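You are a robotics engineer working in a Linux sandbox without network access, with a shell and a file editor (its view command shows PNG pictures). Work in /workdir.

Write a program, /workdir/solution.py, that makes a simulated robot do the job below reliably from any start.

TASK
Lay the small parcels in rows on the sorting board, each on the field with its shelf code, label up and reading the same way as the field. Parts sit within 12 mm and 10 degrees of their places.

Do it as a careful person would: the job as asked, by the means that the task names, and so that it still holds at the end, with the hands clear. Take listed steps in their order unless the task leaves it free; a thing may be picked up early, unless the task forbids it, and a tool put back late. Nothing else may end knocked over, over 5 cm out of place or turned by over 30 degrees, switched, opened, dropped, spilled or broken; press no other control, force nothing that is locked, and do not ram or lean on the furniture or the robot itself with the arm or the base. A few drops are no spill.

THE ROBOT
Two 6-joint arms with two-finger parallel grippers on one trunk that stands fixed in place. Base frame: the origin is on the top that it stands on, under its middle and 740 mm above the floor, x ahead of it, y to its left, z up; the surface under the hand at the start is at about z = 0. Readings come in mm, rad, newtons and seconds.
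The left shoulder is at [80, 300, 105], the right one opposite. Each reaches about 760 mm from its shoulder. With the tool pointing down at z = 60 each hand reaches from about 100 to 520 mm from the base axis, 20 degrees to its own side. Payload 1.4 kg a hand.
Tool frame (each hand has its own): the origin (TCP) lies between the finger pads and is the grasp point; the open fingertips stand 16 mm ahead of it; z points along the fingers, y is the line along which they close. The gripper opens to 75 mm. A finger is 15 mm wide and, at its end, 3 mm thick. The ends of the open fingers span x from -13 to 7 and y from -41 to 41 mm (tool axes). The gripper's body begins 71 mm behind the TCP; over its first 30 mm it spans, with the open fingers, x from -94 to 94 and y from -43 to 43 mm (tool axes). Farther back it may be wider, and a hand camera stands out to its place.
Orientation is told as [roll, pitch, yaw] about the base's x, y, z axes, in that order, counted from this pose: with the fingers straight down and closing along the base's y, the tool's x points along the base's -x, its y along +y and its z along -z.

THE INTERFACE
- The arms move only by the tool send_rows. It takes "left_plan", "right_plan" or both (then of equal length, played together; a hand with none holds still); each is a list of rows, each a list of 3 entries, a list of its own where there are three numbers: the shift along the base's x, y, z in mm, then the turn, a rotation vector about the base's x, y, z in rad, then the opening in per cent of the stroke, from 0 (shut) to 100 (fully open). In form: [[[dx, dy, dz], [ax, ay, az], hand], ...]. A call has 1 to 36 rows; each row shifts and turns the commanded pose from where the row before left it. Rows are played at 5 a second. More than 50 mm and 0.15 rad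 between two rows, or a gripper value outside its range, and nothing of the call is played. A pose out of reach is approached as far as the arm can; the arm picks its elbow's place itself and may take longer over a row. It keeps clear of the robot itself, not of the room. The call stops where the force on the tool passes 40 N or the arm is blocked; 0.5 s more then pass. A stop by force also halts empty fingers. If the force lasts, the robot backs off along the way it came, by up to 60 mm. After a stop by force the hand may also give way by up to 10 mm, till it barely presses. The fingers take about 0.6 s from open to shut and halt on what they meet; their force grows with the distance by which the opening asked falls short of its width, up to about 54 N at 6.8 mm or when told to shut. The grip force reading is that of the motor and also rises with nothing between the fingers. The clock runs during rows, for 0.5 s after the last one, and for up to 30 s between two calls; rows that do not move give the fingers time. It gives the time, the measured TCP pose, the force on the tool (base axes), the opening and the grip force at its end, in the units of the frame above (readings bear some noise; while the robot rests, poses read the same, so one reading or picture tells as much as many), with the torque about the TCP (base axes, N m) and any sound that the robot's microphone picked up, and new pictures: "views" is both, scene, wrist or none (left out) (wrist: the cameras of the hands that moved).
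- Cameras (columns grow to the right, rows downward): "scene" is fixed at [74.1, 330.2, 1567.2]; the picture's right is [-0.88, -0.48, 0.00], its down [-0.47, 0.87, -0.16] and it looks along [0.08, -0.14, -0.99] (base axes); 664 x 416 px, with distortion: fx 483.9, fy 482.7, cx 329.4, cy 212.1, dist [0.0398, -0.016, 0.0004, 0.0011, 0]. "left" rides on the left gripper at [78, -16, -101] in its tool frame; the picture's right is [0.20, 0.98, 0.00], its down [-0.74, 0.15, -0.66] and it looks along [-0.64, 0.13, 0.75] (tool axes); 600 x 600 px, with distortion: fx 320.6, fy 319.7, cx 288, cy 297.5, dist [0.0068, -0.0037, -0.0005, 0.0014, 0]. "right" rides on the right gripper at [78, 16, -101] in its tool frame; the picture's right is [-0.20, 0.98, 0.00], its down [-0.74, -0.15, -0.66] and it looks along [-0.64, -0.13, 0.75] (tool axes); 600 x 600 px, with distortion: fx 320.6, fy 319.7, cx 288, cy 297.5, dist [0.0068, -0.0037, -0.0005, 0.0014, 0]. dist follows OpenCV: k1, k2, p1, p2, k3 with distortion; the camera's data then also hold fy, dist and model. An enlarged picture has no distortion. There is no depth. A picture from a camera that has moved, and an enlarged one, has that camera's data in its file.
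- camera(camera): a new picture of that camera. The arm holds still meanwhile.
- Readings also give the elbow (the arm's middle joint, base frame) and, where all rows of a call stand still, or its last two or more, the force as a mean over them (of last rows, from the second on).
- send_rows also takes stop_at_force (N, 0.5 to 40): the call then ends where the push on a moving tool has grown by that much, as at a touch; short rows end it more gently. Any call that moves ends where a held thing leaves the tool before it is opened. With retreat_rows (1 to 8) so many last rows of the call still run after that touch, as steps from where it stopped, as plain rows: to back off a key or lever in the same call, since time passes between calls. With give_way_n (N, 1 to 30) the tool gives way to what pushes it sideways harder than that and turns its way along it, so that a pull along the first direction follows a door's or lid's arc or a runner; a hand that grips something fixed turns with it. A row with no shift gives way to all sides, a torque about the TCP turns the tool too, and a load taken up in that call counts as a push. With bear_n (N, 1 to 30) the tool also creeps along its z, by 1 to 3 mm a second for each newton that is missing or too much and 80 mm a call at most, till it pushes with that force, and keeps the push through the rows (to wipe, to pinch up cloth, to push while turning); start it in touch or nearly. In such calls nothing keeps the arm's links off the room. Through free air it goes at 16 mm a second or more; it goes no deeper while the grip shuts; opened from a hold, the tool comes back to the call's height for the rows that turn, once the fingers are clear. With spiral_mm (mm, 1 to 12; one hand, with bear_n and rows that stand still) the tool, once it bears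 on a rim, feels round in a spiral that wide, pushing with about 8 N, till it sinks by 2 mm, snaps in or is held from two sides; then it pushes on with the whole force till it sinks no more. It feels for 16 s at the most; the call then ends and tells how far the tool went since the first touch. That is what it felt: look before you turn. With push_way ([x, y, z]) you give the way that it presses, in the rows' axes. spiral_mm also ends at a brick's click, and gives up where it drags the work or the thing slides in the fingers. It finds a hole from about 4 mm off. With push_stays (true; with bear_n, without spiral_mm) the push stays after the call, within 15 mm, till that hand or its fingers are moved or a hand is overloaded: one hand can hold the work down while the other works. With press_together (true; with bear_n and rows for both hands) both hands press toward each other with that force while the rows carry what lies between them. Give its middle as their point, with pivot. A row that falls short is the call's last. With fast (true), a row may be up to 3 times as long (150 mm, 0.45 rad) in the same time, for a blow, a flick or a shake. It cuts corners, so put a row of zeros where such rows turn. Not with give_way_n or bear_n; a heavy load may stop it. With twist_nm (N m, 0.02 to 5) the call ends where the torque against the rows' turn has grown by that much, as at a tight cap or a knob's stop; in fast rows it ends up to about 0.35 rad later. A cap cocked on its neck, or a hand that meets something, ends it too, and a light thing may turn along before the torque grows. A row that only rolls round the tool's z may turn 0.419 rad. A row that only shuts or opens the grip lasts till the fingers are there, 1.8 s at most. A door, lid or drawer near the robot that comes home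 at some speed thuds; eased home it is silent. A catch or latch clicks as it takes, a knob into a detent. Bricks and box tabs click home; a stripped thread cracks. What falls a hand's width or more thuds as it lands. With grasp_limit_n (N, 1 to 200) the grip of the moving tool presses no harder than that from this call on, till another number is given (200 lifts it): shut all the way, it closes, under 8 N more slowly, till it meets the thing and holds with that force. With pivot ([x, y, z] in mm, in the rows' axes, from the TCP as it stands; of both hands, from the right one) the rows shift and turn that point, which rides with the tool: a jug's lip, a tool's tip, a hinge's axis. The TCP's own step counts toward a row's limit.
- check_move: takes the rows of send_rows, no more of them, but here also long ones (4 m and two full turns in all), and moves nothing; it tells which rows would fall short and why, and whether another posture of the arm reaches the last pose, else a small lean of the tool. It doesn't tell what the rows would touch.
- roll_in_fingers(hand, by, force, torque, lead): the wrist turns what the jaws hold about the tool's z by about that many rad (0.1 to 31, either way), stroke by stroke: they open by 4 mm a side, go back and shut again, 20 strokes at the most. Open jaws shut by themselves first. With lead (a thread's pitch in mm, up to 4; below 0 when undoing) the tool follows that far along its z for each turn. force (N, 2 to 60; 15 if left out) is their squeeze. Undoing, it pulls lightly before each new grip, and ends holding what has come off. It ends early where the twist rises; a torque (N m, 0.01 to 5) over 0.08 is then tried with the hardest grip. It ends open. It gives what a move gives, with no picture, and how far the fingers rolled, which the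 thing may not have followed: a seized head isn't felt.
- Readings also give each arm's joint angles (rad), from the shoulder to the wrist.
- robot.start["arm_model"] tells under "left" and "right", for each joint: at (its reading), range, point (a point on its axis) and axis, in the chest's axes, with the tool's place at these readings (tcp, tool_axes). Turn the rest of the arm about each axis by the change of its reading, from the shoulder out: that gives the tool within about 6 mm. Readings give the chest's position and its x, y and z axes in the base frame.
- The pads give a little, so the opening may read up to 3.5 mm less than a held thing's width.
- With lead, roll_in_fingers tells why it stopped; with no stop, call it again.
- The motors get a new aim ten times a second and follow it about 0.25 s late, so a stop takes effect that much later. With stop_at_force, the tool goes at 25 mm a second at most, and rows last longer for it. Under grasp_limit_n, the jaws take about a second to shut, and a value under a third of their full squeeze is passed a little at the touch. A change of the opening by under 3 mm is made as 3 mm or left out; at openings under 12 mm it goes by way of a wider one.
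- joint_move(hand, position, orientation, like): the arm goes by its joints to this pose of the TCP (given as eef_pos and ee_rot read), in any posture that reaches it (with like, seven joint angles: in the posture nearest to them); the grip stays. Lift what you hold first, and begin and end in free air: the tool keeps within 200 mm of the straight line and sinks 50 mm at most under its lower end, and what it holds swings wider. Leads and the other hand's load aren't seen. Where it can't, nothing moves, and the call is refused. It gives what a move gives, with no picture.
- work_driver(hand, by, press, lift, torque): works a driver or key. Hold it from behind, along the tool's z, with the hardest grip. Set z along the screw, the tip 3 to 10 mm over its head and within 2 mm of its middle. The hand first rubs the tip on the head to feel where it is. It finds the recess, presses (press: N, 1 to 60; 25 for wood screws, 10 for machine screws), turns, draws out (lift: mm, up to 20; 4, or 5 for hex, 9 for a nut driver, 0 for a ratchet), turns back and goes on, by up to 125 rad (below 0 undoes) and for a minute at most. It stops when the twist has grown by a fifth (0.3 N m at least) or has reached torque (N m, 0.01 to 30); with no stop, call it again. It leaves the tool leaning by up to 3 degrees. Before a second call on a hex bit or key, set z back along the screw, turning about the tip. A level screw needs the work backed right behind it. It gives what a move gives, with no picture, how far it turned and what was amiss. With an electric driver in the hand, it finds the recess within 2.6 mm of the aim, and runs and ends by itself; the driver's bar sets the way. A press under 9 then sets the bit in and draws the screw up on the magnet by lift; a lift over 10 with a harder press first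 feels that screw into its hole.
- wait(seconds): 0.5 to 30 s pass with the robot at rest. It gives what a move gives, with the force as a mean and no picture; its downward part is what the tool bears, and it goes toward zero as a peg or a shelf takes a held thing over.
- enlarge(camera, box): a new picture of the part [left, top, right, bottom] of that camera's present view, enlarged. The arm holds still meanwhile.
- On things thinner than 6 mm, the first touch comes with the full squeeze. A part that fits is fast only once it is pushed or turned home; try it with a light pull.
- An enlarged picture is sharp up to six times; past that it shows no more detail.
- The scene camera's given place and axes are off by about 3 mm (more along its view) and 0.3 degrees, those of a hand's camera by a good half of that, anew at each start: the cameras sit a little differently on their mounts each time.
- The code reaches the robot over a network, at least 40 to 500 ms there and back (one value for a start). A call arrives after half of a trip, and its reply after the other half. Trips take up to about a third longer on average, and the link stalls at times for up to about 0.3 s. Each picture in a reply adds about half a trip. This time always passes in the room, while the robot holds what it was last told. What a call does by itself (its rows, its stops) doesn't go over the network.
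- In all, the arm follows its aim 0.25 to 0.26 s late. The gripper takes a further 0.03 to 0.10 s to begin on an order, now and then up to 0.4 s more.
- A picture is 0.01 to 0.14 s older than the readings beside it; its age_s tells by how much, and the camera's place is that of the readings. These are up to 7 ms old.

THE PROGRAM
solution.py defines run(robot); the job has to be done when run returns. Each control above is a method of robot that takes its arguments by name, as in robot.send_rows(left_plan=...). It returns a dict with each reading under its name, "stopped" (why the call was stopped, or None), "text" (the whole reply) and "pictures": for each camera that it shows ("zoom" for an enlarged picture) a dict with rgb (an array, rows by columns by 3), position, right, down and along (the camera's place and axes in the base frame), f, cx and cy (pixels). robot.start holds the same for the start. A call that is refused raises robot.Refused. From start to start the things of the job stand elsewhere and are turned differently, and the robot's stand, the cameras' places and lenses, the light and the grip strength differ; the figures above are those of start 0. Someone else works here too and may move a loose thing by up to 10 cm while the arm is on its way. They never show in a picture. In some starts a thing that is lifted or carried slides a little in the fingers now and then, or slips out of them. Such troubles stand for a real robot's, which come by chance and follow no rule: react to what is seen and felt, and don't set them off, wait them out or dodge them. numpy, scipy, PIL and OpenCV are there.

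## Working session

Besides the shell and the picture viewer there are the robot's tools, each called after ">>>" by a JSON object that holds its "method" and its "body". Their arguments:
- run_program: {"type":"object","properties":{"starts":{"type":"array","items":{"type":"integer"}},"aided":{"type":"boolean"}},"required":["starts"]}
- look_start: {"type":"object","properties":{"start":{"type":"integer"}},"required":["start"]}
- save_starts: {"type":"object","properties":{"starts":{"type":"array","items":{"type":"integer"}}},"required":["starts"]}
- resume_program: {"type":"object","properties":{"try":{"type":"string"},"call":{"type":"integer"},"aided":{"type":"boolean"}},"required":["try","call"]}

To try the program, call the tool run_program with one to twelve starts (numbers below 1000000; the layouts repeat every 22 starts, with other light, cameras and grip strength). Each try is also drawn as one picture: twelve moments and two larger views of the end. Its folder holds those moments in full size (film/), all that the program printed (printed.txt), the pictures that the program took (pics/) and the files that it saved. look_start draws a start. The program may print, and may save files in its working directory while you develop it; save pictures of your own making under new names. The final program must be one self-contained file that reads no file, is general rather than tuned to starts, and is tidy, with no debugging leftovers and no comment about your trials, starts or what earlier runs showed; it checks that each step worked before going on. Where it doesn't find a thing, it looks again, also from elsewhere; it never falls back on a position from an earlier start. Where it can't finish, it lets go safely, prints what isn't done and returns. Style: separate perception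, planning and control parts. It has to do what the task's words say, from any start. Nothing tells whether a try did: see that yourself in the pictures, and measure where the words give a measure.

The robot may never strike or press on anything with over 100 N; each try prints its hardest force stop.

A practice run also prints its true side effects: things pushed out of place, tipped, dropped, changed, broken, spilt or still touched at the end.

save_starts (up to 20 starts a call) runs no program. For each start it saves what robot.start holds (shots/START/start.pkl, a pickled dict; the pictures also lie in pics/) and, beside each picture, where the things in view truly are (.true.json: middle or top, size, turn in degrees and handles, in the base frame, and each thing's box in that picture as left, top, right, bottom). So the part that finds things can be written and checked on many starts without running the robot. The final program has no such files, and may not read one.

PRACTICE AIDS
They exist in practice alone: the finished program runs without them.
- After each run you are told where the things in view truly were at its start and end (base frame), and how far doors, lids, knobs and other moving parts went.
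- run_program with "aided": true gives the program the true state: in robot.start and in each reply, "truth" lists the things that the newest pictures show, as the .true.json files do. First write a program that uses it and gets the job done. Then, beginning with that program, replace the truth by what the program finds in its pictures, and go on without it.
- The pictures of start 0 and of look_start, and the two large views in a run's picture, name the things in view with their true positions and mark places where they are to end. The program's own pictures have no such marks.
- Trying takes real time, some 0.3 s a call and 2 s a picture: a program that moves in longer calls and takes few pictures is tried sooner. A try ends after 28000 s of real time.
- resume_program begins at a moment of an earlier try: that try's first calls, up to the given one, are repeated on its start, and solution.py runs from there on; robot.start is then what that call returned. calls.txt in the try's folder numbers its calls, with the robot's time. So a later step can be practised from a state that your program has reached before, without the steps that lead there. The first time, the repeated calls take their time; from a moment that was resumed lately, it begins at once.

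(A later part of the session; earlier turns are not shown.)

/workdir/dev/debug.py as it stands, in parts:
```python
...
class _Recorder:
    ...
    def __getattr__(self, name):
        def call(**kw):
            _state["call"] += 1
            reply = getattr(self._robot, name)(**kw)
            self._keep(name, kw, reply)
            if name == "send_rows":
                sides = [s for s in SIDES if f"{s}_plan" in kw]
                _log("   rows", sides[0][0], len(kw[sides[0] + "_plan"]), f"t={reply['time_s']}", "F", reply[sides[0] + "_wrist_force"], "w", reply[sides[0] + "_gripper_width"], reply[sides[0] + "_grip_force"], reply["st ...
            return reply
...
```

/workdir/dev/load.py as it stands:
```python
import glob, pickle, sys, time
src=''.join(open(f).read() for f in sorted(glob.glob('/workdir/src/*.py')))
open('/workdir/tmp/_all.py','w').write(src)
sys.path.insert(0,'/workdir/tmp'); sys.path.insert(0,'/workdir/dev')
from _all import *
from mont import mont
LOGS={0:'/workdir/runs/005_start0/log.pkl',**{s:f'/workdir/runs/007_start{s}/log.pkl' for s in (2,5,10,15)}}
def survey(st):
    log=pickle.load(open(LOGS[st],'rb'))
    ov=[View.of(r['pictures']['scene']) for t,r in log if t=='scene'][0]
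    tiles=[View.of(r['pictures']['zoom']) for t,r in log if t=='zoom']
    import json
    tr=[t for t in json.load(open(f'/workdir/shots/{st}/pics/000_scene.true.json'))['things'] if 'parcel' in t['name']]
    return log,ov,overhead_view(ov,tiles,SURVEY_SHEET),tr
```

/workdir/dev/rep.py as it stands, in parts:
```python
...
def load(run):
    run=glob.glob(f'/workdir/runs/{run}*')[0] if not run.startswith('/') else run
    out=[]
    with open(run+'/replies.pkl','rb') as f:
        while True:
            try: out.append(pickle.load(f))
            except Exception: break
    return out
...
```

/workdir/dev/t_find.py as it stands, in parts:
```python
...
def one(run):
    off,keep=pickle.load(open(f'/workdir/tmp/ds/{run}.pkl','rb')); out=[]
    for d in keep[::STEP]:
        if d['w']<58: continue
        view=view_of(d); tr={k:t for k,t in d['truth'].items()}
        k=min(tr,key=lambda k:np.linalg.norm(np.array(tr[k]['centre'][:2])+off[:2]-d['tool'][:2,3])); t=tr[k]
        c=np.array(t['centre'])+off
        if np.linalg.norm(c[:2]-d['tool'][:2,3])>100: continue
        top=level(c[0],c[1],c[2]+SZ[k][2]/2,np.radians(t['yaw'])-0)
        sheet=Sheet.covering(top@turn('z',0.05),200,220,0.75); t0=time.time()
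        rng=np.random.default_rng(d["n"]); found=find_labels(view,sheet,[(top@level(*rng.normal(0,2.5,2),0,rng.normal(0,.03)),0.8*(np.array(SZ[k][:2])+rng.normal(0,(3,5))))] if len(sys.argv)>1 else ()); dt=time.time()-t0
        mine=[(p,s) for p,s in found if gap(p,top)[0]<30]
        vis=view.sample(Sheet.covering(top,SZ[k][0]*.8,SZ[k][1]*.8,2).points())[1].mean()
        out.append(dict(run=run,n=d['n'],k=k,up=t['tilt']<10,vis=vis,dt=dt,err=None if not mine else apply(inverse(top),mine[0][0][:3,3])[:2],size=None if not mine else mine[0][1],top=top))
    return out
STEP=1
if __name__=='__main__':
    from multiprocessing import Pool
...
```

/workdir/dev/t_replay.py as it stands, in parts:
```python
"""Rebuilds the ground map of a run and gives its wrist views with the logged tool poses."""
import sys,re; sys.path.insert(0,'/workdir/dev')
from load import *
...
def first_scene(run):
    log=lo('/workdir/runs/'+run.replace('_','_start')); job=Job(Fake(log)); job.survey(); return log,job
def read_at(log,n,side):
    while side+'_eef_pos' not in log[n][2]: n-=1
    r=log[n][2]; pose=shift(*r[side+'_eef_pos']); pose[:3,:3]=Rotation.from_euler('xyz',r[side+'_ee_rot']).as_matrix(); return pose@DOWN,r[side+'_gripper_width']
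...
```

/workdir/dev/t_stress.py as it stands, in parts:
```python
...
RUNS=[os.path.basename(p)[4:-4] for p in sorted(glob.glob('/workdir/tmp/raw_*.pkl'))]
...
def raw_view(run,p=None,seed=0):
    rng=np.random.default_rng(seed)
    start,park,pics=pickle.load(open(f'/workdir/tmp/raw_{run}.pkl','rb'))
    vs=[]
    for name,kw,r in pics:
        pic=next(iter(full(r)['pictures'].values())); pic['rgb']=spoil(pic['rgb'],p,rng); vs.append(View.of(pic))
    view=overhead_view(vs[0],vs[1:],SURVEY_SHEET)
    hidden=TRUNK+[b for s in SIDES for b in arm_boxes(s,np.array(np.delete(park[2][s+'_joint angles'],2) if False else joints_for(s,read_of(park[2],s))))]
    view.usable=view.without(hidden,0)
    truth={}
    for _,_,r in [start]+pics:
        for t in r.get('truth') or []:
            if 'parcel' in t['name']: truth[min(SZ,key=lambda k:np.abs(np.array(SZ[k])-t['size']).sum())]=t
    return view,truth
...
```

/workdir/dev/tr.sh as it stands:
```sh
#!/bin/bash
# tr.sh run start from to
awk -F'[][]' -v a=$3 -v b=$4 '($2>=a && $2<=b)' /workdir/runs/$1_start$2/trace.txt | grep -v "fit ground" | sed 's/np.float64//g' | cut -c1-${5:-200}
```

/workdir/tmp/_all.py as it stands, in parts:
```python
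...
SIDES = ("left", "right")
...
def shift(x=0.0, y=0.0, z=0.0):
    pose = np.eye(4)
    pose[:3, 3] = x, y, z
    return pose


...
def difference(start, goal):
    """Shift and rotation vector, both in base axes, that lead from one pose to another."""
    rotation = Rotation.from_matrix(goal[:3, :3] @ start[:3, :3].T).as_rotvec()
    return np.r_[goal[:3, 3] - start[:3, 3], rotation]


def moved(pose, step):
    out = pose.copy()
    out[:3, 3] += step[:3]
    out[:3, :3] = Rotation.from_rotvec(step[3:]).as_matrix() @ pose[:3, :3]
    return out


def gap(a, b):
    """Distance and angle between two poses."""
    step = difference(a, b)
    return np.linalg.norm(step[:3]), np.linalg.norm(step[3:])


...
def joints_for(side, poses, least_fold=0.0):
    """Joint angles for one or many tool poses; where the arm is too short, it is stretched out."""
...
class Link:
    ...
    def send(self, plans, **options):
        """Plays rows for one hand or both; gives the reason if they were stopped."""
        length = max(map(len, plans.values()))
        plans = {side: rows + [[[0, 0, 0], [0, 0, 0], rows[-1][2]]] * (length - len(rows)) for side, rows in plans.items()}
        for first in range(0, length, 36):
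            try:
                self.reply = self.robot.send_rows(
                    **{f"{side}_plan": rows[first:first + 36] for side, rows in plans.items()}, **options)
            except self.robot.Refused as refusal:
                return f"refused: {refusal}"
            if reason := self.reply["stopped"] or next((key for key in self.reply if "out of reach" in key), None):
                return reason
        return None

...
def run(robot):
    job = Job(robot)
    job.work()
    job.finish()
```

```bash
cd /workdir; dev/tr.sh 011 13 63 69 260; echo; dev/tr.sh 011 13 94 101 220; echo;  dev/tr.sh 011 13 226 241 260; echo; dev/tr.sh 011 13 318 323 260
```

```text
[63]    located r (231.0,-132.4,108.6 y30.3 t1.1) miss [-1.9  0.8 -0.3] [ 0.2 -0.3  0.4]
[63]      fit label ag 0.96 area 1.00 [0.8 1.2 0.1] [ 0.2 -0.9  0.3]
[63]   examine 8-4 -> ('(235.2,-130.8,41.4 y90.0 t0.0)', [54.0, 101.7, 36.4], [(46, '8-4'), (36, '11-4')]) true 8-4 [236.0, -133.0, 23.0] y90.0 t0
[63] MOVE 11-3 place right place from (393.4,-595.6,42.0 y93.3 t0.0) to (374.6,-203.6,47.0 y89.8 t0.0) grasp (0.0,0.0,-13.0 y0.0 t0.0) cost 4.5 real 167
[64]    rows r 19 t=135.2 F [-5.7, 5.4, -6.1] w 74.5 0.1  
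[64]    -> (393.4,-595.6,115.2 y-86.4 t2.0) err [ 22.1 -16.2   4.8] [-3.8 -5.7 -0.4]
[65]    NOT LOCATED
[65]      fit label ag 0.97 area 1.00 [ 2.  -6.2  0.4] [-0.7  0.9 -0.2]
[65]   examine 11-3 -> ('(395.4,-601.9,42.4 y93.0 t0.0)', [44.2, 103.3, 42.4], [(32, '11-3'), (28, '11-1')]) true 11-3 [396.0, -599.0, 19.0] y93.0 t0
[66]    rows r 7 t=138.3 F [0.1, -0.3, -0.5] w 64.8 0.1  
[66]    -> (395.4,-601.9,69.4 y0.0 t0.0) err [-10.1   8.4  -5. ] [2.3 3.1 0.1]
[66] SETBACK the right arm didn't get through
[67]    rows r 4 t=139.8 F [0.1, 1.0, -4.6] w 64.8 0.1  
[67]    -> (385.3,-593.4,115.1 y132.6 t0.4) err [ 20.3 -16.2  -4.5] [-3.6 -4.6  0.3]
[68]    rows r 16 t=142.0 F [0.4, -0.7, -0.8] w 74.8 0.1  {'right hand out of reach, approached as far as the arm can': 'row 7 (row 7: joint 4 at its end (1 is at the shoulder); short by 12.0 mm and 0.052 rad)'}
[68] SETBACK parking was stopped (right hand out of reach, approached as far as the arm can)
[69]    rows r 9 t=144.5 F [0.3, -3.7, 3.9] w 74.8 0.2  

[94]    located r (376.2,-274.9,111.0 y135.7 t0.2) miss [-0.7 -0.2 -0.1] [-0.  -0.1 -0. ]
[94]      fit label ag 0.96 area 1.00 [ 2.5  0.2 -1.4] [0.  0.8 0.1]
[94]   examine 11-2 -> ('(378.6,-275.8,49.9 y89.7 t0.0)', [54.0, 108.8, 44.9], [(43, '11-2'), (35, '11-1')]) true 11-2 [381.0, -278.0, 28.0] y90.0 t0
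[94] MOVE 11-1 place right place from (142.9,130.1,42.0 y139.9 t0.0) to (374.2,-345.0,47.0 y89.8 t0.0) grasp (0.0,0.0,-13.0 y0.0 t0.0) cost 4.9 real 235
[95]    rows r 16 t=180.5 F [0.3, -2.1, 0.0] w 74.5 0.0  
[95]    -> (142.9,130.1,115.8 y108.3 t6.0) err [ 1.7 -3.4  4.7] [ 0.4 -0.3  0. ]
[96]    located r (144.0,123.6,118.4 y95.3 t6.1) miss [-0.6 -3.1 -2. ] [-0.5 -0.4  0. ]
[96]      fit label ag 0.97 area 1.00 [-1.9  4.1 -7.6] [ 0.3 -0.3 -0. ]
[96]   examine 11-1 -> ('(141.4,134.7,33.0 y139.9 t0.0)', [46.8, 99.3, 33.0], [(27, '11-1'), (25, '11-4')]) true 11-1 [141.0, 133.0, 17.0] y140.0 t0
[97]    rows r 7 t=183.4 F [-1.4, -11.1, -3.3] w 66.9 0.1  
[97]    -> (141.4,134.7,65.0 y0.0 t0.0) err [0.2 2.8 2.2] [ 0.5  0.1 -0.1]
[98]      fit label ag 0.97 area 1.00 [-0.6 -0.1  0.6] [ 0.  -0.2 -0.1]
[98]    sight (140.8,134.7,33.6 y139.8 t0.0) true 11-1 [141.0, 133.0, 17.0] y140.0 t0
[99]    rows r 9 t=184.8 F [1.2, 6.9, 2.9] w 66.9 0.0  {'right hand out of reach, approached as far as the arm can': "row 2 (row 2: the arm would meet the robot's body; short by 4.0 mm and 0.0 rad)"}
[99]    -> (140.8,134.7,25.6 y0.0 t0.0) err [-0.4  0.  35.5] [-0.3  0.2 -0. ]
[99] SETBACK the fingers can't get down beside a parcel
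[100]    rows r 6 t=186.8 F [0.4, 1.9, 0.9] w 66.9 0.0  
[100]    -> (140.5,134.7,117.4 y110.7 t7.6) err [ 0.1  0.3 -0.9] [-0.1 -0.4 -0. ]
[101]    rows r 36 t=194.7 F [-0.3, -3.4, 1.3] w 74.8 0.0  

[226]    located r (381.5,-700.3,125.3 y-142.6 t12.3) miss [-2.9  2.7 -1.3] [ 0.5  0.1 -0. ]
[226]      fit label ag 0.94 area 1.00 [-0.8 -0.1 -1. ] [1.2 1.  0.1]
[226]   examine 11-6 -> ('(382.9,-703.8,40.8 y136.1 t0.0)', [47.8, 94.9, 40.8], [(34, '11-6'), (33, '11-1')]) true 11-6 [386.0, -707.0, 22.0] y137.0 t0
[227]    rows r 8 t=444.8 F [1.0, -0.5, 0.0] w 67.0 0.1  
[227]    -> (383.0,-703.9,70.2 y-133.9 t6.9) err [ 0.5 -0.6  2.9] [-0.6 -0.1  0.1]
[228]      fit label ag 0.95 area 1.00 [ 0.4 -1.7 -0.1] [ 0.7  0.4 -0.2]
[228]    sight (383.2,-705.5,40.7 y135.9 t0.0) true 11-6 [386.0, -707.0, 22.0] y137.0 t0
[229]    rows r 9 t=447.8 F [3.7, -2.7, 0.9] w 67.0 0.0  
[229]    -> (383.3,-705.6,30.1 y-134.1 t6.9) err [-0.9  0.8 -6.6] [0.7 0.3 0.2]
[230]    rows r 3 t=449.1 F [-0.5, 1.0, -1.8] w 67.0 0.1  
[230]    -> (383.3,-705.6,30.1 y-134.1 t6.9) err [-0.2  0.5 -2.8] [ 0.2  0.  -0.1]
[231]      fit label ag 0.94 area 0.99 [-0.1  1.  -0.5] [0.9 0.4 0.3]
[231]    sight (383.1,-704.5,40.3 y136.2 t0.0) true 11-6 [386.0, -707.0, 22.0] y137.0 t0
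[232]    rows r 1 t=451.4 F [-2.1, 2.6, 0.9] w 47.2 26.7  
[232]   held (-1.3,0.0,-10.3 y112.0 t0.1) [47.7 94.9 40.3] place to (375.3,8.7,45.8 y89.8 t0.0)
[233]    rows r 28 t=457.7 F [-7.7, -8.8, -7.0] w 46.5 26.7  
[233]    -> (374.0,8.7,111.0 y-22.2 t0.1) err [19.6 14.3 -3.7] [ 3.5 -3.7  0.2]
[234]    located r (393.7,20.4,106.7 y82.9 t5.6) miss [ 0.1 -2.5 -0.6] [ 0.2 -0.5 -0.1]
[234]      fit label ag 0.94 area 0.87 [-2.1 -1.7 -4. ] [-0.2 -2.  -1.2]
[235]    rows r 4 t=459.3 F [2.5, 2.9, -2.4] w 46.5 26.9  {'right hand out of reach, approached as far as the arm can': 'row 2 (row 2: joint 4 at its end (1 is at the shoulder); short by 6.0 mm and 0.052 rad)'}
[235]    -> (376.1,10.7,78.7 y-15.8 t2.0) err [13.9 10.5 19.2] [ 2.9 -4.6 -0.5]
[235] SETBACK the right arm didn't get through (right hand out of reach, approached as far as the arm can)
[236]    rows r 25 t=460.3 F [-3.8, -4.3, -7.3] w 46.5 26.3  {'right hand out of reach, approached as far as the arm can': 'row 1 (row 1: joint 4 at its end (1 is at the shoulder); short by 10.0 mm and 0.017 rad)'}
[236]    -> (382.7,-705.9,119.8 y-139.8 t13.1) err [  8.  727.9 -15.5] [ 17.6   3.1 -44.8]
[236] SETBACK the right arm didn't get through (right hand out of reach, approached as far as the arm can)
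[237]    rows r 11 t=463.6 F [7.9, 6.6, 1.4] w 46.5 26.4  
[237]    -> (390.7,22.0,44.5 y98.9 t5.1) err [-29.4 -25.4   9.6] [-5.7  6.3  0.4]
[238]    rows r 3 t=464.9 F [2.3, 2.9, 0.0] w 46.5 26.8  
[238]    -> (331.9,-28.8,63.7 y78.0 t11.9) err [ 2.4  2.9 -0.3] [ 0.5 -0.5 -0.3]
[239]    rows r 1 t=465.8 F [2.1, 2.9, 0.8] w 56.5 0.0  
[240]    rows r 5 t=467.5 F [6.4, 6.1, 1.7] w 56.5 0.1  
[240]    -> (333.3,-26.8,122.4 y60.8 t5.4) err [13.4 13.3 -3.7] [ 2.8 -3.3  0.3]
[241]    rows r 32 t=474.6 F [0.4, -2.0, 1.7] w 74.5 0.1  

[318]    located r (372.5,-132.6,112.2 y-16.2 t2.7) miss [-0.1  1.  -0.4] [-0.1  0.3  0.1]
[318]      fit label ag 0.97 area 1.00 [-0.4  0.3 -0.5] [ 0.8 -0.2  0.4]
[318]   examine 11-4 -> ('(374.4,-133.3,52.0 y90.2 t0.0)', [50.1, 84.0, 47.0], [(35, '11-4'), (31, '11-1')]) true 11-4 [375.0, -135.0, 29.0] y90.0 t0
[318] MOVE 8-6 place right place from (425.7,-516.2,42.0 y99.7 t0.0) to (235.8,9.2,47.0 y89.8 t0.0) grasp (0.0,0.0,-13.0 y0.0 t0.0) cost 4.5 real 754
[319]    rows r 13 t=624.6 F [-9.7, 4.1, -6.6] w 74.5 0.1  
[319]    -> (425.7,-516.2,117.1 y0.0 t0.0) err [13.2 -2.6  0.2] [-1.2 -3.5 -0.1]
[320]    located r (436.6,-518.2,117.4 y-33.6 t4.6) miss [-2.3  0.5  0.1] [ 0.3 -1.  -0. ]
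[320]      fit label ag 0.96 area 1.00 [-1.3 -1.2 -3.3] [ 0.8 -1.1 -0.1]
[320]   examine 8-6 -> ('(424.6,-517.4,38.1 y99.6 t0.0)', [52.0, 92.2, 38.1], [(42, '8-6'), (35, '8-4')]) true 8-6 [428.0, -519.0, 20.0] y100.0 t0
[321]    rows r 5 t=627.1 F [4.2, -2.4, 0.0] w 74.5 0.1  
[321]    -> (424.6,-517.4,65.1 y0.0 t0.0) err [-12.6   5.3  -3.7] [ 2.2  3.8 -0.1]
[321] SETBACK the right arm didn't get through
[322]    rows r 4 t=628.6 F [-6.7, 3.3, -7.3] w 74.5 0.1  
[322]    -> (412.1,-512.0,119.8 y-70.9 t2.4) err [ 30.6 -17.7   2. ] [-4.4 -7.6 -0.1]
[322] SETBACK the right arm didn't get through
[323]    rows r 18 t=633.0 F [-1.1, -1.2, -0.3] w 74.5 0.1  
```

```bash
cd /workdir; cat > dev/t_x.py <<'EOF'
import sys; sys.path.insert(0,'/workdir/dev')
from t_replay import *
np.set_printoptions(precision=3,suppress=True,linewidth=200)
def rows_of(run):
    log=lo('/workdir/runs/'+run.replace('_','_start')); out=[]
    for n,(name,kw,r) in enumerate(log):
        if name!='send_rows': continue
        for side in SIDES:
            if side+'_plan' not in kw: continue
            pose=read_at(log,n-1,side)[0]
            for row in kw[side+'_plan']: pose=moved(pose,np.r_[row[0],row[1]])
            got=read_at(log,n,side)[0]
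            out.append((n,side,joints_for(side,pose),joints_for(side,got),np.array(r[side+'_joint angles']),np.array(r[side+'_wrist_force']),gap(pose,got),bool(r['stopped']) or any('out of reach' in k for k in r)))
    return out
if __name__=='__main__':
    O=rows_of('011_13')
    for n,side,a,b,j,F,g,bad in O:
        if side=='right' and (a[3]>1.33 or g[0]>9): print(n,a,b-a,j[3:5],F,round(g[0],1),bad)
EOF
python3 dev/t_x.py
```

```text
1 [-2.   -0.1   1.65  1.4   0.    0.  ] [ 0.008  0.007 -0.009  0.002 -0.    -0.   ] [1.642 1.401] [ 1.1 -1.6  1.2] 2.7 False
32 [ 0.794  0.131  1.666  1.345 -0.    -1.258] [ 0.01   0.006 -0.016  0.003  0.003 -0.016] [1.649 1.349] [ 1.1 -0.5  1.6] 5.4 False
64 [-0.711  0.762  0.769  1.443  0.001  0.701] [-0.001  0.002 -0.031 -0.092  0.013 -0.008] [0.733 1.354] [-5.7  5.4 -6.1] 28.6 False
66 [-0.719  0.803  0.885  1.321  0.002  0.705] [ 0.001  0.014  0.007  0.048 -0.005  0.001] [0.892 1.368] [ 0.1 -0.3 -0.5] 15.2 False
67 [-0.717  0.763  0.773  1.472 -0.004  0.705] [ 0.     0.005 -0.    -0.108  0.006  0.004] [0.771 1.365] [ 0.1  1.  -4.6] 26.4 False
68 [-2.   -0.1   1.65  1.4  -0.   -0.  ] [ 0.634  0.487 -0.507  0.07   0.047  0.48 ] [1.145 1.47 ] [ 0.4 -0.7 -0.8] 209.5 True
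69 [-2.   -0.1   1.65  1.4   0.    0.  ] [-0.059  0.017 -0.007  0.056  0.052  0.055] [1.644 1.456] [ 0.3 -3.7  3.9] 13.2 False
95 [ 1.394  0.738  0.809  1.36   0.005 -0.59 ] [-0.004 -0.025  0.022 -0.006 -0.003  0.005] [0.834 1.353] [ 0.3 -2.1  0. ] 6.3 False
97 [ 1.396  0.883  0.759  1.363  0.015 -0.593] [-0.001  0.008 -0.024  0.008  0.002 -0.001] [0.731 1.372] [ -1.4 -11.1  -3.3] 3.8 False
99 [ 1.397  0.868  0.943  1.194  0.015 -0.596] [-0.     0.02  -0.176  0.163  0.002  0.001] [0.763 1.36 ] [1.2 6.9 2.9] 35.4 True
100 [ 1.397  0.733  0.801  1.336  0.015 -0.598] [ 0.002  0.002 -0.001 -0.    -0.007 -0.001] [0.801 1.335] [0.4 1.9 0.9] 0.8 False
101 [-1.821 -0.056  1.605  1.397  0.    -0.032] [-0.     0.006 -0.008 -0.001  0.002  0.001] [1.597 1.396] [-0.3 -3.4  1.3] 2.4 False
102 [-1.999 -0.094  1.643  1.398  0.002 -0.001] [ 0.001  0.004 -0.008  0.001 -0.     0.002] [1.634 1.4  ] [-0.4 -2.8  0.3] 2.1 False
114 [-0.922  0.53   1.186  1.371 -0.155  1.017] [ 0.006 -0.027  0.041 -0.017  0.    -0.018] [1.227 1.354] [-2.9  2.3 -1.8] 5.9 False
126 [ 0.113 -0.138  2.     1.343  0.021 -0.179] [ 0.002  0.004  0.011 -0.003 -0.    -0.003] [2.012 1.34 ] [ 0.5 -0.7 -1.9] 3.7 False
128 [ 0.116 -0.135  2.002  1.35   0.021 -0.181] [-0.     0.001 -0.002  0.001  0.    -0.002] [2.    1.351] [-0.7 -0.8 -1.4] 0.4 False
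129 [-2.   -0.1   1.65  1.4   0.    0.  ] [ 0.003  0.015 -0.003  0.003  0.004  0.   ] [1.648 1.403] [-0.4 -1.2 -0.9] 3.1 False
145 [ 0.854  0.515  1.222  1.394  0.139 -0.915] [-0.    -0.007 -0.002  0.006 -0.004  0.002] [1.222 1.398] [-2.5 -1.8 -1.7] 3.1 False
157 [-0.209 -0.139  2.     1.333 -0.046  0.136] [ 0.002  0.011  0.01  -0.009 -0.001 -0.004] [2.011 1.325] [-0.9 -0.1 -1.4] 4.1 False
159 [-0.207 -0.129  1.997  1.337 -0.047  0.132] [ 0.002  0.001 -0.006  0.    -0.001 -0.002] [1.991 1.339] [-0.8 -0.3 -0.7] 1.7 False
160 [-2.   -0.1   1.65  1.4   0.    0.  ] [ 0.006  0.006 -0.006  0.008 -0.002 -0.001] [1.644 1.408] [ 0.4 -0.6 -1.5] 1.2 False
193 [-2.   -0.1   1.65  1.4   0.    0.  ] [-0.005 -0.001 -0.013  0.011  0.008  0.007] [1.637 1.412] [ 3.1  4.6 -5.1] 3.3 False
223 [ 0.61   0.562  1.104  1.36   0.022 -0.686] [ 0.001 -0.011  0.021 -0.018  0.     0.002] [1.124 1.344] [-2.8 -1.4 -1.4] 1.1 False
233 [ 0.751  0.764  0.792  1.453  0.004 -0.822] [-0.007  0.015 -0.022 -0.087  0.002  0.009] [0.771 1.367] [-7.7 -8.8 -7. ] 25.0 False
235 [ 0.745  0.804  0.857  1.381  0.035 -0.796] [ 0.002 -0.009 -0.075 -0.013 -0.018 -0.011] [0.782 1.368] [ 2.5  2.9 -2.4] 28.9 True
236 [-0.865  0.748  0.785  1.23   0.005  1.598] [ 1.612  0.035 -0.008  0.137  0.013 -2.407] [0.777 1.368] [-3.8 -4.3 -7.3] 780.1 True
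237 [ 0.746  0.743  1.084  1.098  0.018 -0.809] [ 0.003 -0.015  0.008  0.161  0.002  0.004] [1.091 1.26 ] [7.9 6.6 1.4] 40.7 False
238 [ 0.753  0.707  1.131  1.396  0.02  -0.802] [ 0.     0.004 -0.01  -0.007  0.002 -0.005] [1.121 1.389] [2.3 2.9 0. ] 4.0 False
239 [ 0.753  0.711  1.121  1.389  0.022 -0.807] [-0.001 -0.006  0.006  0.001  0.002 -0.001] [1.129 1.389] [2.1 2.9 0.8] 1.8 False
240 [ 0.751  0.609  1.025  1.48   0.027 -0.806] [ 0.003  0.005 -0.01  -0.075 -0.003  0.002] [1.014 1.407] [6.4 6.1 1.7] 19.9 False
241 [-2.   -0.1   1.65  1.4   0.    0.  ] [ 0.018  0.137 -0.144  0.066 -0.056 -0.018] [1.506 1.466] [ 0.4 -2.   1.7] 22.1 False
253 [ 0.766  0.439  1.037  1.472  0.009 -0.868] [ 0.007 -0.011  0.014 -0.047 -0.004 -0.007] [1.049 1.428] [-2.4 -2.3 -3.5] 8.7 False
255 [-2.   -0.1   1.65  1.4   0.   -0.  ] [ 0.01   0.062 -0.056  0.025 -0.035 -0.013] [1.593 1.426] [ 0.7 -2.6  1.2] 9.5 False
303 [ 0.624  0.543  1.134  1.331  0.005 -0.692] [-0.001 -0.005  0.013 -0.001  0.001  0.002] [1.148 1.328] [-1.8 -1.8 -1.9] 3.0 False
319 [-0.511  0.688  0.883  1.431 -0.002  0.613] [ 0.005 -0.011  0.008 -0.063  0.011 -0.007] [0.89 1.37] [-9.7  4.1 -6.6] 14.5 False
321 [-0.51   0.681  1.105  1.228 -0.014  0.613] [-0.005  0.022 -0.006  0.064  0.002 -0.   ] [1.098 1.293] [ 4.2 -2.4  0. ] 16.2 False
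322 [-0.513  0.698  0.867  1.494 -0.013  0.613] [-0.001 -0.002 -0.025 -0.132  0.     0.001] [0.84  1.363] [-6.7  3.3 -7.3] 37.2 False
323 [-2.   -0.1   1.65  1.4   0.    0.  ] [-0.166  0.125 -0.114  0.084  0.087  0.187] [1.534 1.485] [-1.1 -1.2 -0.3] 36.5 False
335 [-0.801  0.517  1.133  1.114  0.252  0.766] [ 0.031  0.017 -0.038  0.044 -0.031 -0.045] [1.093 1.159] [-4.   4.2 -2.8] 11.0 False
379 [-2.   -0.1   1.65  1.4  -0.   -0.  ] [ 0.01   0.    -0.014  0.012 -0.001 -0.008] [1.635 1.412] [ 1.  -1.5 -0.2] 4.3 False
380 [-1.99  -0.1    1.636  1.412 -0.001 -0.008] [-0.002  0.    -0.    -0.     0.     0.   ] [1.635 1.412] [ 0.9 -2.2  0.3] 0.5 False
```

```bash
cd /workdir; cp dev/t_x.py dev/t_rows.py; cat > dev/t_x.py <<'EOF'
import sys; sys.path.insert(0,'/workdir/dev')
from t_rows import *
from t_stress import RUNS
for run in RUNS:
    O=rows_of(run); off,keep=pickle.load(open(f'/workdir/tmp/ds/{run}.pkl','rb'))
    log=lo('/workdir/runs/'+run.replace('_','_start'))
    for side in SIDES:
        D=np.array([np.r_[joints_for(side,shift(*-off)@d['tool'])-joints_for(side,read_at(log,d['n'],side)[0]),joints_for(side,read_at(log,d['n'],side)[0])] for d in keep if d['side']==side])
        if not len(D): continue
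        ext=D[D[:,8]<1.1]
        lag=[(n,round(a[3],2),round(j[4],2),round(j[1],2)) for n,s,a,b,j,F,g,bad in O if s==side and not bad and a[3]-b[3]>0.04 and a[3]>1.2]
        mx=max([j[4] for n,s,a,b,j,F,g,bad in O if s==side and j[1]>0.55] or [0])
        print(run,side[0],'true-read',np.median(D[:,:6],0),'ext',np.median(ext[:,1:4],0) if len(ext) else '', 'max j4 ext %.2f'%mx,str(lag).replace('np.float64','').replace('(','').replace(')',''))
EOF
python3 dev/t_x.py; python3 -c "
import pickle
s=pickle.load(open('/workdir/shots/0/start.pkl','rb')); import pprint; pprint.pprint(s['arm_model']['right'],width=200,compact=True)"
```

```text
009_1 l true-read [-0.016 -0.048  0.046 -0.046 -0.015  0.041] ext [-0.044  0.051 -0.044] max j4 ext 1.50 []
009_1 r true-read [-0.005  0.039 -0.033  0.044 -0.015  0.044] ext [ 0.044 -0.052  0.062] max j4 ext 1.46 []
009_10 l true-read [-0.003  0.007  0.008 -0.012  0.01  -0.007] ext [-0.004  0.025 -0.026] max j4 ext 1.50 [213, 1.47, 1.43, 0.58]
009_10 r true-read [-0.009  0.03  -0.035  0.038  0.017  0.009] ext [ 0.045 -0.072  0.062] max j4 ext 1.49 []
009_11 l true-read [-0.025 -0.036  0.038 -0.066  0.01  -0.048] ext [-0.043  0.062 -0.075] max j4 ext 1.49 []
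009_11 r true-read [ 0.013 -0.046  0.049 -0.057 -0.021 -0.116] ext [-0.052  0.083 -0.074] max j4 ext 1.48 []
009_12 l true-read [-0.007  0.032 -0.028  0.038  0.034  0.001] ext [ 0.038 -0.046  0.048] max j4 ext 1.51 []
009_12 r true-read [-0.021  0.025 -0.017  0.045  0.016  0.077] ext [0.008 0.013 0.045] max j4 ext 1.47 []
009_15 l true-read [ 0.002  0.027 -0.018  0.034  0.037  0.006] ext [ 0.022 -0.017  0.033] max j4 ext 1.44 []
009_15 r true-read [-0.006 -0.019  0.03  -0.028  0.034 -0.04 ] ext [-0.01   0.032 -0.031] max j4 ext 1.49 [98, 1.38, 1.19, 0.43, 124, 1.36, 1.22, 0.38]
009_2 l true-read [-0.001 -0.025  0.024 -0.02  -0.01   0.033] ext [-0.023  0.044 -0.031] max j4 ext 1.48 []
009_2 r true-read [ 0.011 -0.033  0.034 -0.029  0.011  0.055] ext [-0.033  0.056 -0.038] max j4 ext 1.50 []
009_22 l true-read [ 0.021  0.011 -0.004  0.018 -0.037  0.003] ext [0.009 0.008 0.016] max j4 ext 1.50 []
009_22 r true-read [-0.021  0.063 -0.075  0.092 -0.009 -0.004] ext [ 0.072 -0.097  0.111] max j4 ext 1.46 []
009_5 l true-read [-0.005  0.009 -0.006  0.006  0.027 -0.03 ] ext [ 0.028 -0.033  0.023] max j4 ext 1.50 []
009_5 r true-read [ 0.005 -0.02   0.022 -0.03  -0.023 -0.079] ext [-0.007  0.018 -0.028] max j4 ext 1.46 []
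011_13 l true-read [-0.016  0.024 -0.006 -0.019  0.045 -0.013] ext [ 0.036 -0.032  0.001] max j4 ext 1.49 []
011_13 r true-read [-0.037  0.104 -0.099  0.135 -0.003  0.107] ext [ 0.118 -0.156  0.164] max j4 ext 1.41 [64, 1.44, 1.35, 0.77, 67, 1.47, 1.36, 0.77, 233, 1.45, 1.37, 0.78, 240, 1.48, 1.41, 0.61, 253, 1.47, 1.43, 0.43, 319, 1.43, 1.37, 0.68, 322, 1.49, 1.36, 0.7]
011_14 l true-read [ 0.017  0.028 -0.013  0.03  -0.017 -0.014] ext [ 0.022 -0.005  0.031] max j4 ext 1.50 []
011_14 r true-read [-0.003 -0.004  0.     0.016  0.006 -0.   ] ext [ 0.006 -0.002  0.017] max j4 ext 1.41 []
011_16 l true-read [ 0.02   0.018 -0.016  0.032 -0.013 -0.044] ext [ 0.031 -0.045  0.054] max j4 ext 1.48 []
011_16 r true-read [-0.001  0.013 -0.016  0.023 -0.015  0.012] ext [ 0.028 -0.045  0.041] max j4 ext 1.47 []
011_17 l true-read [ 0.008  0.015 -0.008  0.015  0.012 -0.042] ext [ 0.016 -0.008  0.014] max j4 ext 1.51 []
011_17 r true-read [-0.002  0.001 -0.001 -0.014 -0.001 -0.029] ext [-0.006  0.013 -0.021] max j4 ext 1.49 []
011_18 l true-read [ 0.033  0.089 -0.068  0.093  0.057  0.008] ext [ 0.102 -0.126  0.137] max j4 ext 1.44 [243, 1.47, 1.39, 0.76]
011_18 r true-read [-0.015  0.035 -0.034  0.048 -0.001 -0.011] ext [ 0.034 -0.033  0.055] max j4 ext 1.42 []
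011_19 l true-read [ 0.006  0.003  0.011 -0.014 -0.016 -0.013] ext [-0.001  0.023 -0.013] max j4 ext 1.50 []
011_19 r true-read [ 0.008  0.002 -0.003  0.016 -0.017  0.015] ext [ 0.008 -0.008  0.022] max j4 ext 1.46 []
011_4 l true-read [-0.015 -0.055  0.053 -0.068 -0.011  0.049] ext [-0.06   0.111 -0.094] max j4 ext 1.49 []
011_4 r true-read [ 0.025 -0.007 -0.003 -0.003 -0.018  0.039] ext [ 0.002 -0.013 -0.002] max j4 ext 1.49 []
011_6 l true-read [ 0.05   0.047 -0.03   0.102 -0.007 -0.04 ] ext [ 0.069 -0.092  0.147] max j4 ext 1.45 [28, 1.47, 1.35, 0.7]
011_6 r true-read [ 0.001  0.031 -0.027  0.045 -0.034  0.059] ext [ 0.028 -0.027  0.042] max j4 ext 1.50 []
011_7 l true-read [ 0.023  0.041 -0.029  0.027 -0.036 -0.096] ext [ 0.048 -0.066  0.052] max j4 ext 1.48 []
011_7 r true-read [ 0.006 -0.013  0.024 -0.022 -0.005  0.003] ext [-0.017  0.04  -0.03 ] max j4 ext 1.50 []
011_9 l true-read [ 0.015 -0.008  0.023 -0.004 -0.027  0.013] ext [-0.014  0.041 -0.013] max j4 ext 1.50 []
011_9 r true-read [-0.013  0.057 -0.057  0.071 -0.024  0.079] ext [ 0.1   -0.156  0.13 ] max j4 ext 1.46 []
{'at': [0.00733, 0.44838, 0.0, 1.28631, 1.42332, 1.56591, 0.00611],
 'axis': [[0.0, 0.0, 1.0], [-0.0074, 1.0, 0.0], [0.0, 0.0, 0.0], [-0.0074, 1.0, 0.0], [-0.0074, 1.0, 0.0], [-0.9998, -0.0074, 0.0164], [-0.0164, 0.0047, -0.9999]],
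 'point': [[60.0, -300.0, -40.9], [80.0, -299.8, 0.0], [80.0, -299.8, 0.0], [194.5, -299.0, 237.9], [446.0, -297.1, 257.2], [484.2, -296.9, 182.5], [444.2, -297.0, 147.9]],
 'range': [[-2.58309, 3.01942], [-1.53589, 2.05949], [0.0, 0.0], [0.03491, 3.05433], [-1.53589, 1.53589], [0.03491, 3.10669], [-2.05949, 2.05949]],
 'slides': [False, False, False, False, False, False, False],
 'tcp': [398.0, -296.4, 17.6],
 'tool_axes': [[-0.9999, -0.0013, 0.0164], [-0.0013, 1.0, 0.0047], [-0.0164, 0.0047, -0.9999]]}
```

```bash
cd /workdir; cat > dev/t_x.py <<'EOF'
import sys; sys.path.insert(0,'/workdir/dev')
from t_replay import *
from t_stress import RUNS
np.set_printoptions(precision=1,suppress=True,linewidth=200)
P=[]
for run in RUNS[1:]:
    log=lo('/workdir/runs/'+run.replace('_','_start')); last={}
    for n,(name,kw,r) in enumerate(log):
        if name!='send_rows': continue
        for side in SIDES:
            if side+'_plan' not in kw: continue
            pose=read_at(log,n-1,side)[0]
            for row in kw[side+'_plan']: pose=moved(pose,np.r_[row[0],row[1]])
            e=difference(pose,read_at(log,n,side)[0]); bad=bool(r['stopped']) or any('out of reach' in k for k in r)
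            cur=(run,n,e,np.array(r[side+'_wrist_force']),bad,len(kw[side+'_plan']),np.array(r[side+'_torque']))
            if side in last and not bad and not last[side][4]: P.append((last[side],cur))
            last[side]=cur
E=np.array([np.linalg.norm(a[2][:3]) for a,b in P]); print(np.percentile(E,(50,90,99,99.5)))
for lo_,hi in ((2,4),(4,6),(6,8),(8,10)):
    S=[(a[2][:3]@b[2][:3])/(a[2][:3]@a[2][:3]) for a,b in P if lo_<np.linalg.norm(a[2][:3])<=hi and b[5]>1]
    print(lo_,hi,len(S),np.percentile(S,(10,50,90)).round(2))
for a,b in sorted(P,key=lambda p:np.linalg.norm(p[0][2][:3])):
    if np.linalg.norm(a[2][:3])>9.5: print(a[0],a[1],'err',a[2][:3],'F',a[3],'|F| %.1f'%np.linalg.norm(a[3]),'next',b[2][:3],b[5],'ratio %.2f'%((a[2][:3]@b[2][:3])/(a[2][:3]@a[2][:3])))
EOF
python3 dev/t_x.py
```

```text
[ 2.3  4.9  9.6 15.2]
2 4 1359 [-1.  -0.1  0.9]
4 6 571 [-0.9 -0.2  0.3]
6 8 107 [-0.7 -0.2  0.2]
8 10 27 [-0.8 -0.4  0. ]
011_18 148 err [-1.2  0.6 -9.5] F [ 0.  -0.1 -1.9] |F| 1.9 next [-0.  -0.7 -0.2] 2 ratio 0.01
011_7 172 err [ 0.9 -0.6 -9.6] F [-1.1  0.  -1.2] |F| 1.6 next [-0.4 -2.2  4.5] 17 ratio -0.46
011_14 50 err [ 2.2 -1.   9.3] F [-0.4 -1.6 -1.1] |F| 2.0 next [-1.8 -1.9 -5.6] 35 ratio -0.58
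009_5 37 err [ 1.8 -2.3 -9.3] F [ 4.1  3.2 -0.8] |F| 5.3 next [0.  1.1 7.9] 3 ratio -0.80
011_19 319 err [-1.3 -1.  -9.7] F [ 1.8 -0.9 -0.4] |F| 2.1 next [1.2 3.8 4.4] 18 ratio -0.49
009_22 206 err [-0.4  4.  -9.1] F [-0.6 -0.7 -0.7] |F| 1.2 next [ 0.8 -0.4  1.7] 2 ratio -0.18
009_1 232 err [ -0.4   0.1 -10. ] F [2.4 3.4 0.6] |F| 4.2 next [-0.4  1.   7.1] 11 ratio -0.71
009_12 157 err [-2.3  1.7 -9.8] F [ 0.1  1.4 -1.1] |F| 1.8 next [-0.1  0.5  4.8] 31 ratio -0.44
011_16 298 err [  1.   -1.2 -10.4] F [ 1.2  0.4 -0.1] |F| 1.3 next [-2.7  2.1  4.6] 9 ratio -0.47
011_13 335 err [ 4.4 10.   1.3] F [-4.   4.2 -2.8] |F| 6.4 next [ 1.7 -0.5 -3.5] 5 ratio -0.01
009_2 130 err [ -0.    0.5 -11. ] F [-0.2 -0.3 -0.7] |F| 0.8 next [-0.8 -1.6  2.2] 33 ratio -0.21
009_10 230 err [ -1.2   0.2 -11. ] F [-0.3  0.6 -1.9] |F| 2.0 next [-1.9  1.9  1.4] 14 ratio -0.11
011_18 247 err [-8.4  4.2  6.1] F [ 1.3 -0.6  1. ] |F| 1.7 next [0.4 1.2 1.5] 10 ratio 0.09
011_13 269 err [ -0.7   1.1 -11.2] F [ 0.5 -0.6 -0.7] |F| 1.0 next [2.8 0.2 4.5] 12 ratio -0.41
009_1 27 err [ -4.1   5.5 -10.8] F [-5.2  1.  -2.4] |F| 5.8 next [1.  1.4 3.3] 31 ratio -0.20
011_13 69 err [-2.  12.9 -1.5] F [ 0.3 -3.7  3.9] |F| 5.4 next [-3.4  0.3 -0.2] 28 ratio 0.06
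011_18 245 err [-8.3  9.9 -2.7] F [-4.3 -0.2 -2.2] |F| 4.8 next [-8.4  4.2  6.1] 6 ratio 0.54
009_15 122 err [ 2.1  3.  13.2] F [ 0.5 -0.6  3.9] |F| 4.0 next [ 6.7 16.  42.4] 11 ratio 3.31
011_13 319 err [14.  -2.8  2.8] F [-9.7  4.1 -6.6] |F| 12.4 next [-13.6   5.9  -6.5] 5 ratio -1.07
011_6 29 err [-10.4   5.9   8.3] F [-2.8  5.8 -3.5] |F| 7.3 next [-3.6  5.7  3.3] 35 ratio 0.46
009_10 213 err [  0.8   0.1 -15. ] F [-0.4  1.3 -1.1] |F| 1.7 next [0.3 0.1 3.1] 2 ratio -0.20
011_13 66 err [-10.3   8.6  -7.1] F [ 0.1 -0.3 -0.5] |F| 0.6 next [ 20.5 -16.5  -1.2] 4 ratio -1.50
009_15 96 err [ 3.1  3.7 15. ] F [ 0.  -0.9  3.6] |F| 3.7 next [ 8.8 16.  45.4] 11 ratio 3.08
011_13 321 err [-13.6   5.9  -6.5] F [ 4.2 -2.4  0. ] |F| 4.8 next [ 31.6 -18.1   7.5] 4 ratio -2.23
011_4 185 err [ -0.2   0.3 -18. ] F [1.8 2.7 2.5] |F| 4.1 next [-0.5 -1.3 -4.2] 1 ratio 0.23
011_4 183 err [  0.4   0.8 -18.5] F [2.1 0.4 2. ] |F| 2.9 next [-0.2 -0.4 18.9] 5 ratio -1.02
011_4 178 err [ -1.2   0.7 -18.7] F [-1.4  0.1  1.3] |F| 1.9 next [-0.5 -1.7 -2.6] 15 ratio 0.13
011_4 184 err [-0.2 -0.4 18.9] F [ 4.1  3.1 10.9] |F| 12.1 next [ -0.2   0.3 -18. ] 2 ratio -0.95
011_4 182 err [-0.8 -0.4 19.3] F [ 4.2  2.7 11.5] |F| 12.5 next [  0.4   0.8 -18.5] 2 ratio -0.95
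011_4 177 err [ 1.  -0.4 19.5] F [ 5.6  0.9 12.6] |F| 13.8 next [ -1.2   0.7 -18.7] 2 ratio -0.96
011_13 240 err [13.9 14.1 -1. ] F [6.4 6.1 1.7] |F| 9.0 next [-12.5 -17.9   3.4] 32 ratio -1.09
011_13 241 err [-12.5 -17.9   3.4] F [ 0.4 -2.   1.7] |F| 2.7 next [4.3 7.4 1.3] 26 ratio -0.37
011_18 243 err [ 16.1 -15.2   2. ] F [-2.7  3.1 -3.1] |F| 5.1 next [-8.3  9.9 -2.7] 13 ratio -0.59
011_6 28 err [ 16.3  -9.9 -11.6] F [-2.1 -2.6 -3.8] |F| 5.1 next [-10.4   5.9   8.3] 12 ratio -0.65
011_13 64 err [ 22.  -16.2   8.6] F [-5.7  5.4 -6.1] |F| 9.9 next [-10.3   8.6  -7.1] 7 ratio -0.52
011_13 323 err [-35.9   6.6  -0.4] F [-1.1 -1.2 -0.3] |F| 1.7 next [ 4.4 10.   1.3] 27 ratio -0.07
011_13 322 err [ 31.6 -18.1   7.5] F [-6.7  3.3 -7.3] |F| 10.4 next [-35.9   6.6  -0.4] 18 ratio -0.91
011_13 237 err [-30.8 -26.4   4. ] F [7.9 6.6 1.4] |F| 10.4 next [2.4 3.1 0.1] 3 ratio -0.09
009_15 123 err [ 6.7 16.  42.4] F [-1.8 -2.7 11.1] |F| 11.6 next [-13.  -16.1 -53.5] 18 ratio -1.25
009_15 97 err [ 8.8 16.  45.4] F [-2.1 -2.7 12.5] |F| 13.0 next [-10.  -17.1 -57.5] 17 ratio -1.24
009_15 124 err [-13.  -16.1 -53.5] F [5.4 1.7 0.3] |F| 5.7 next [ 1.1 -0.   4.2] 4 ratio -0.07
009_15 98 err [-10.  -17.1 -57.5] F [-1.9 -0.4 -0.6] |F| 2.0 next [-0.2  0.   1.7] 3 ratio -0.03
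```

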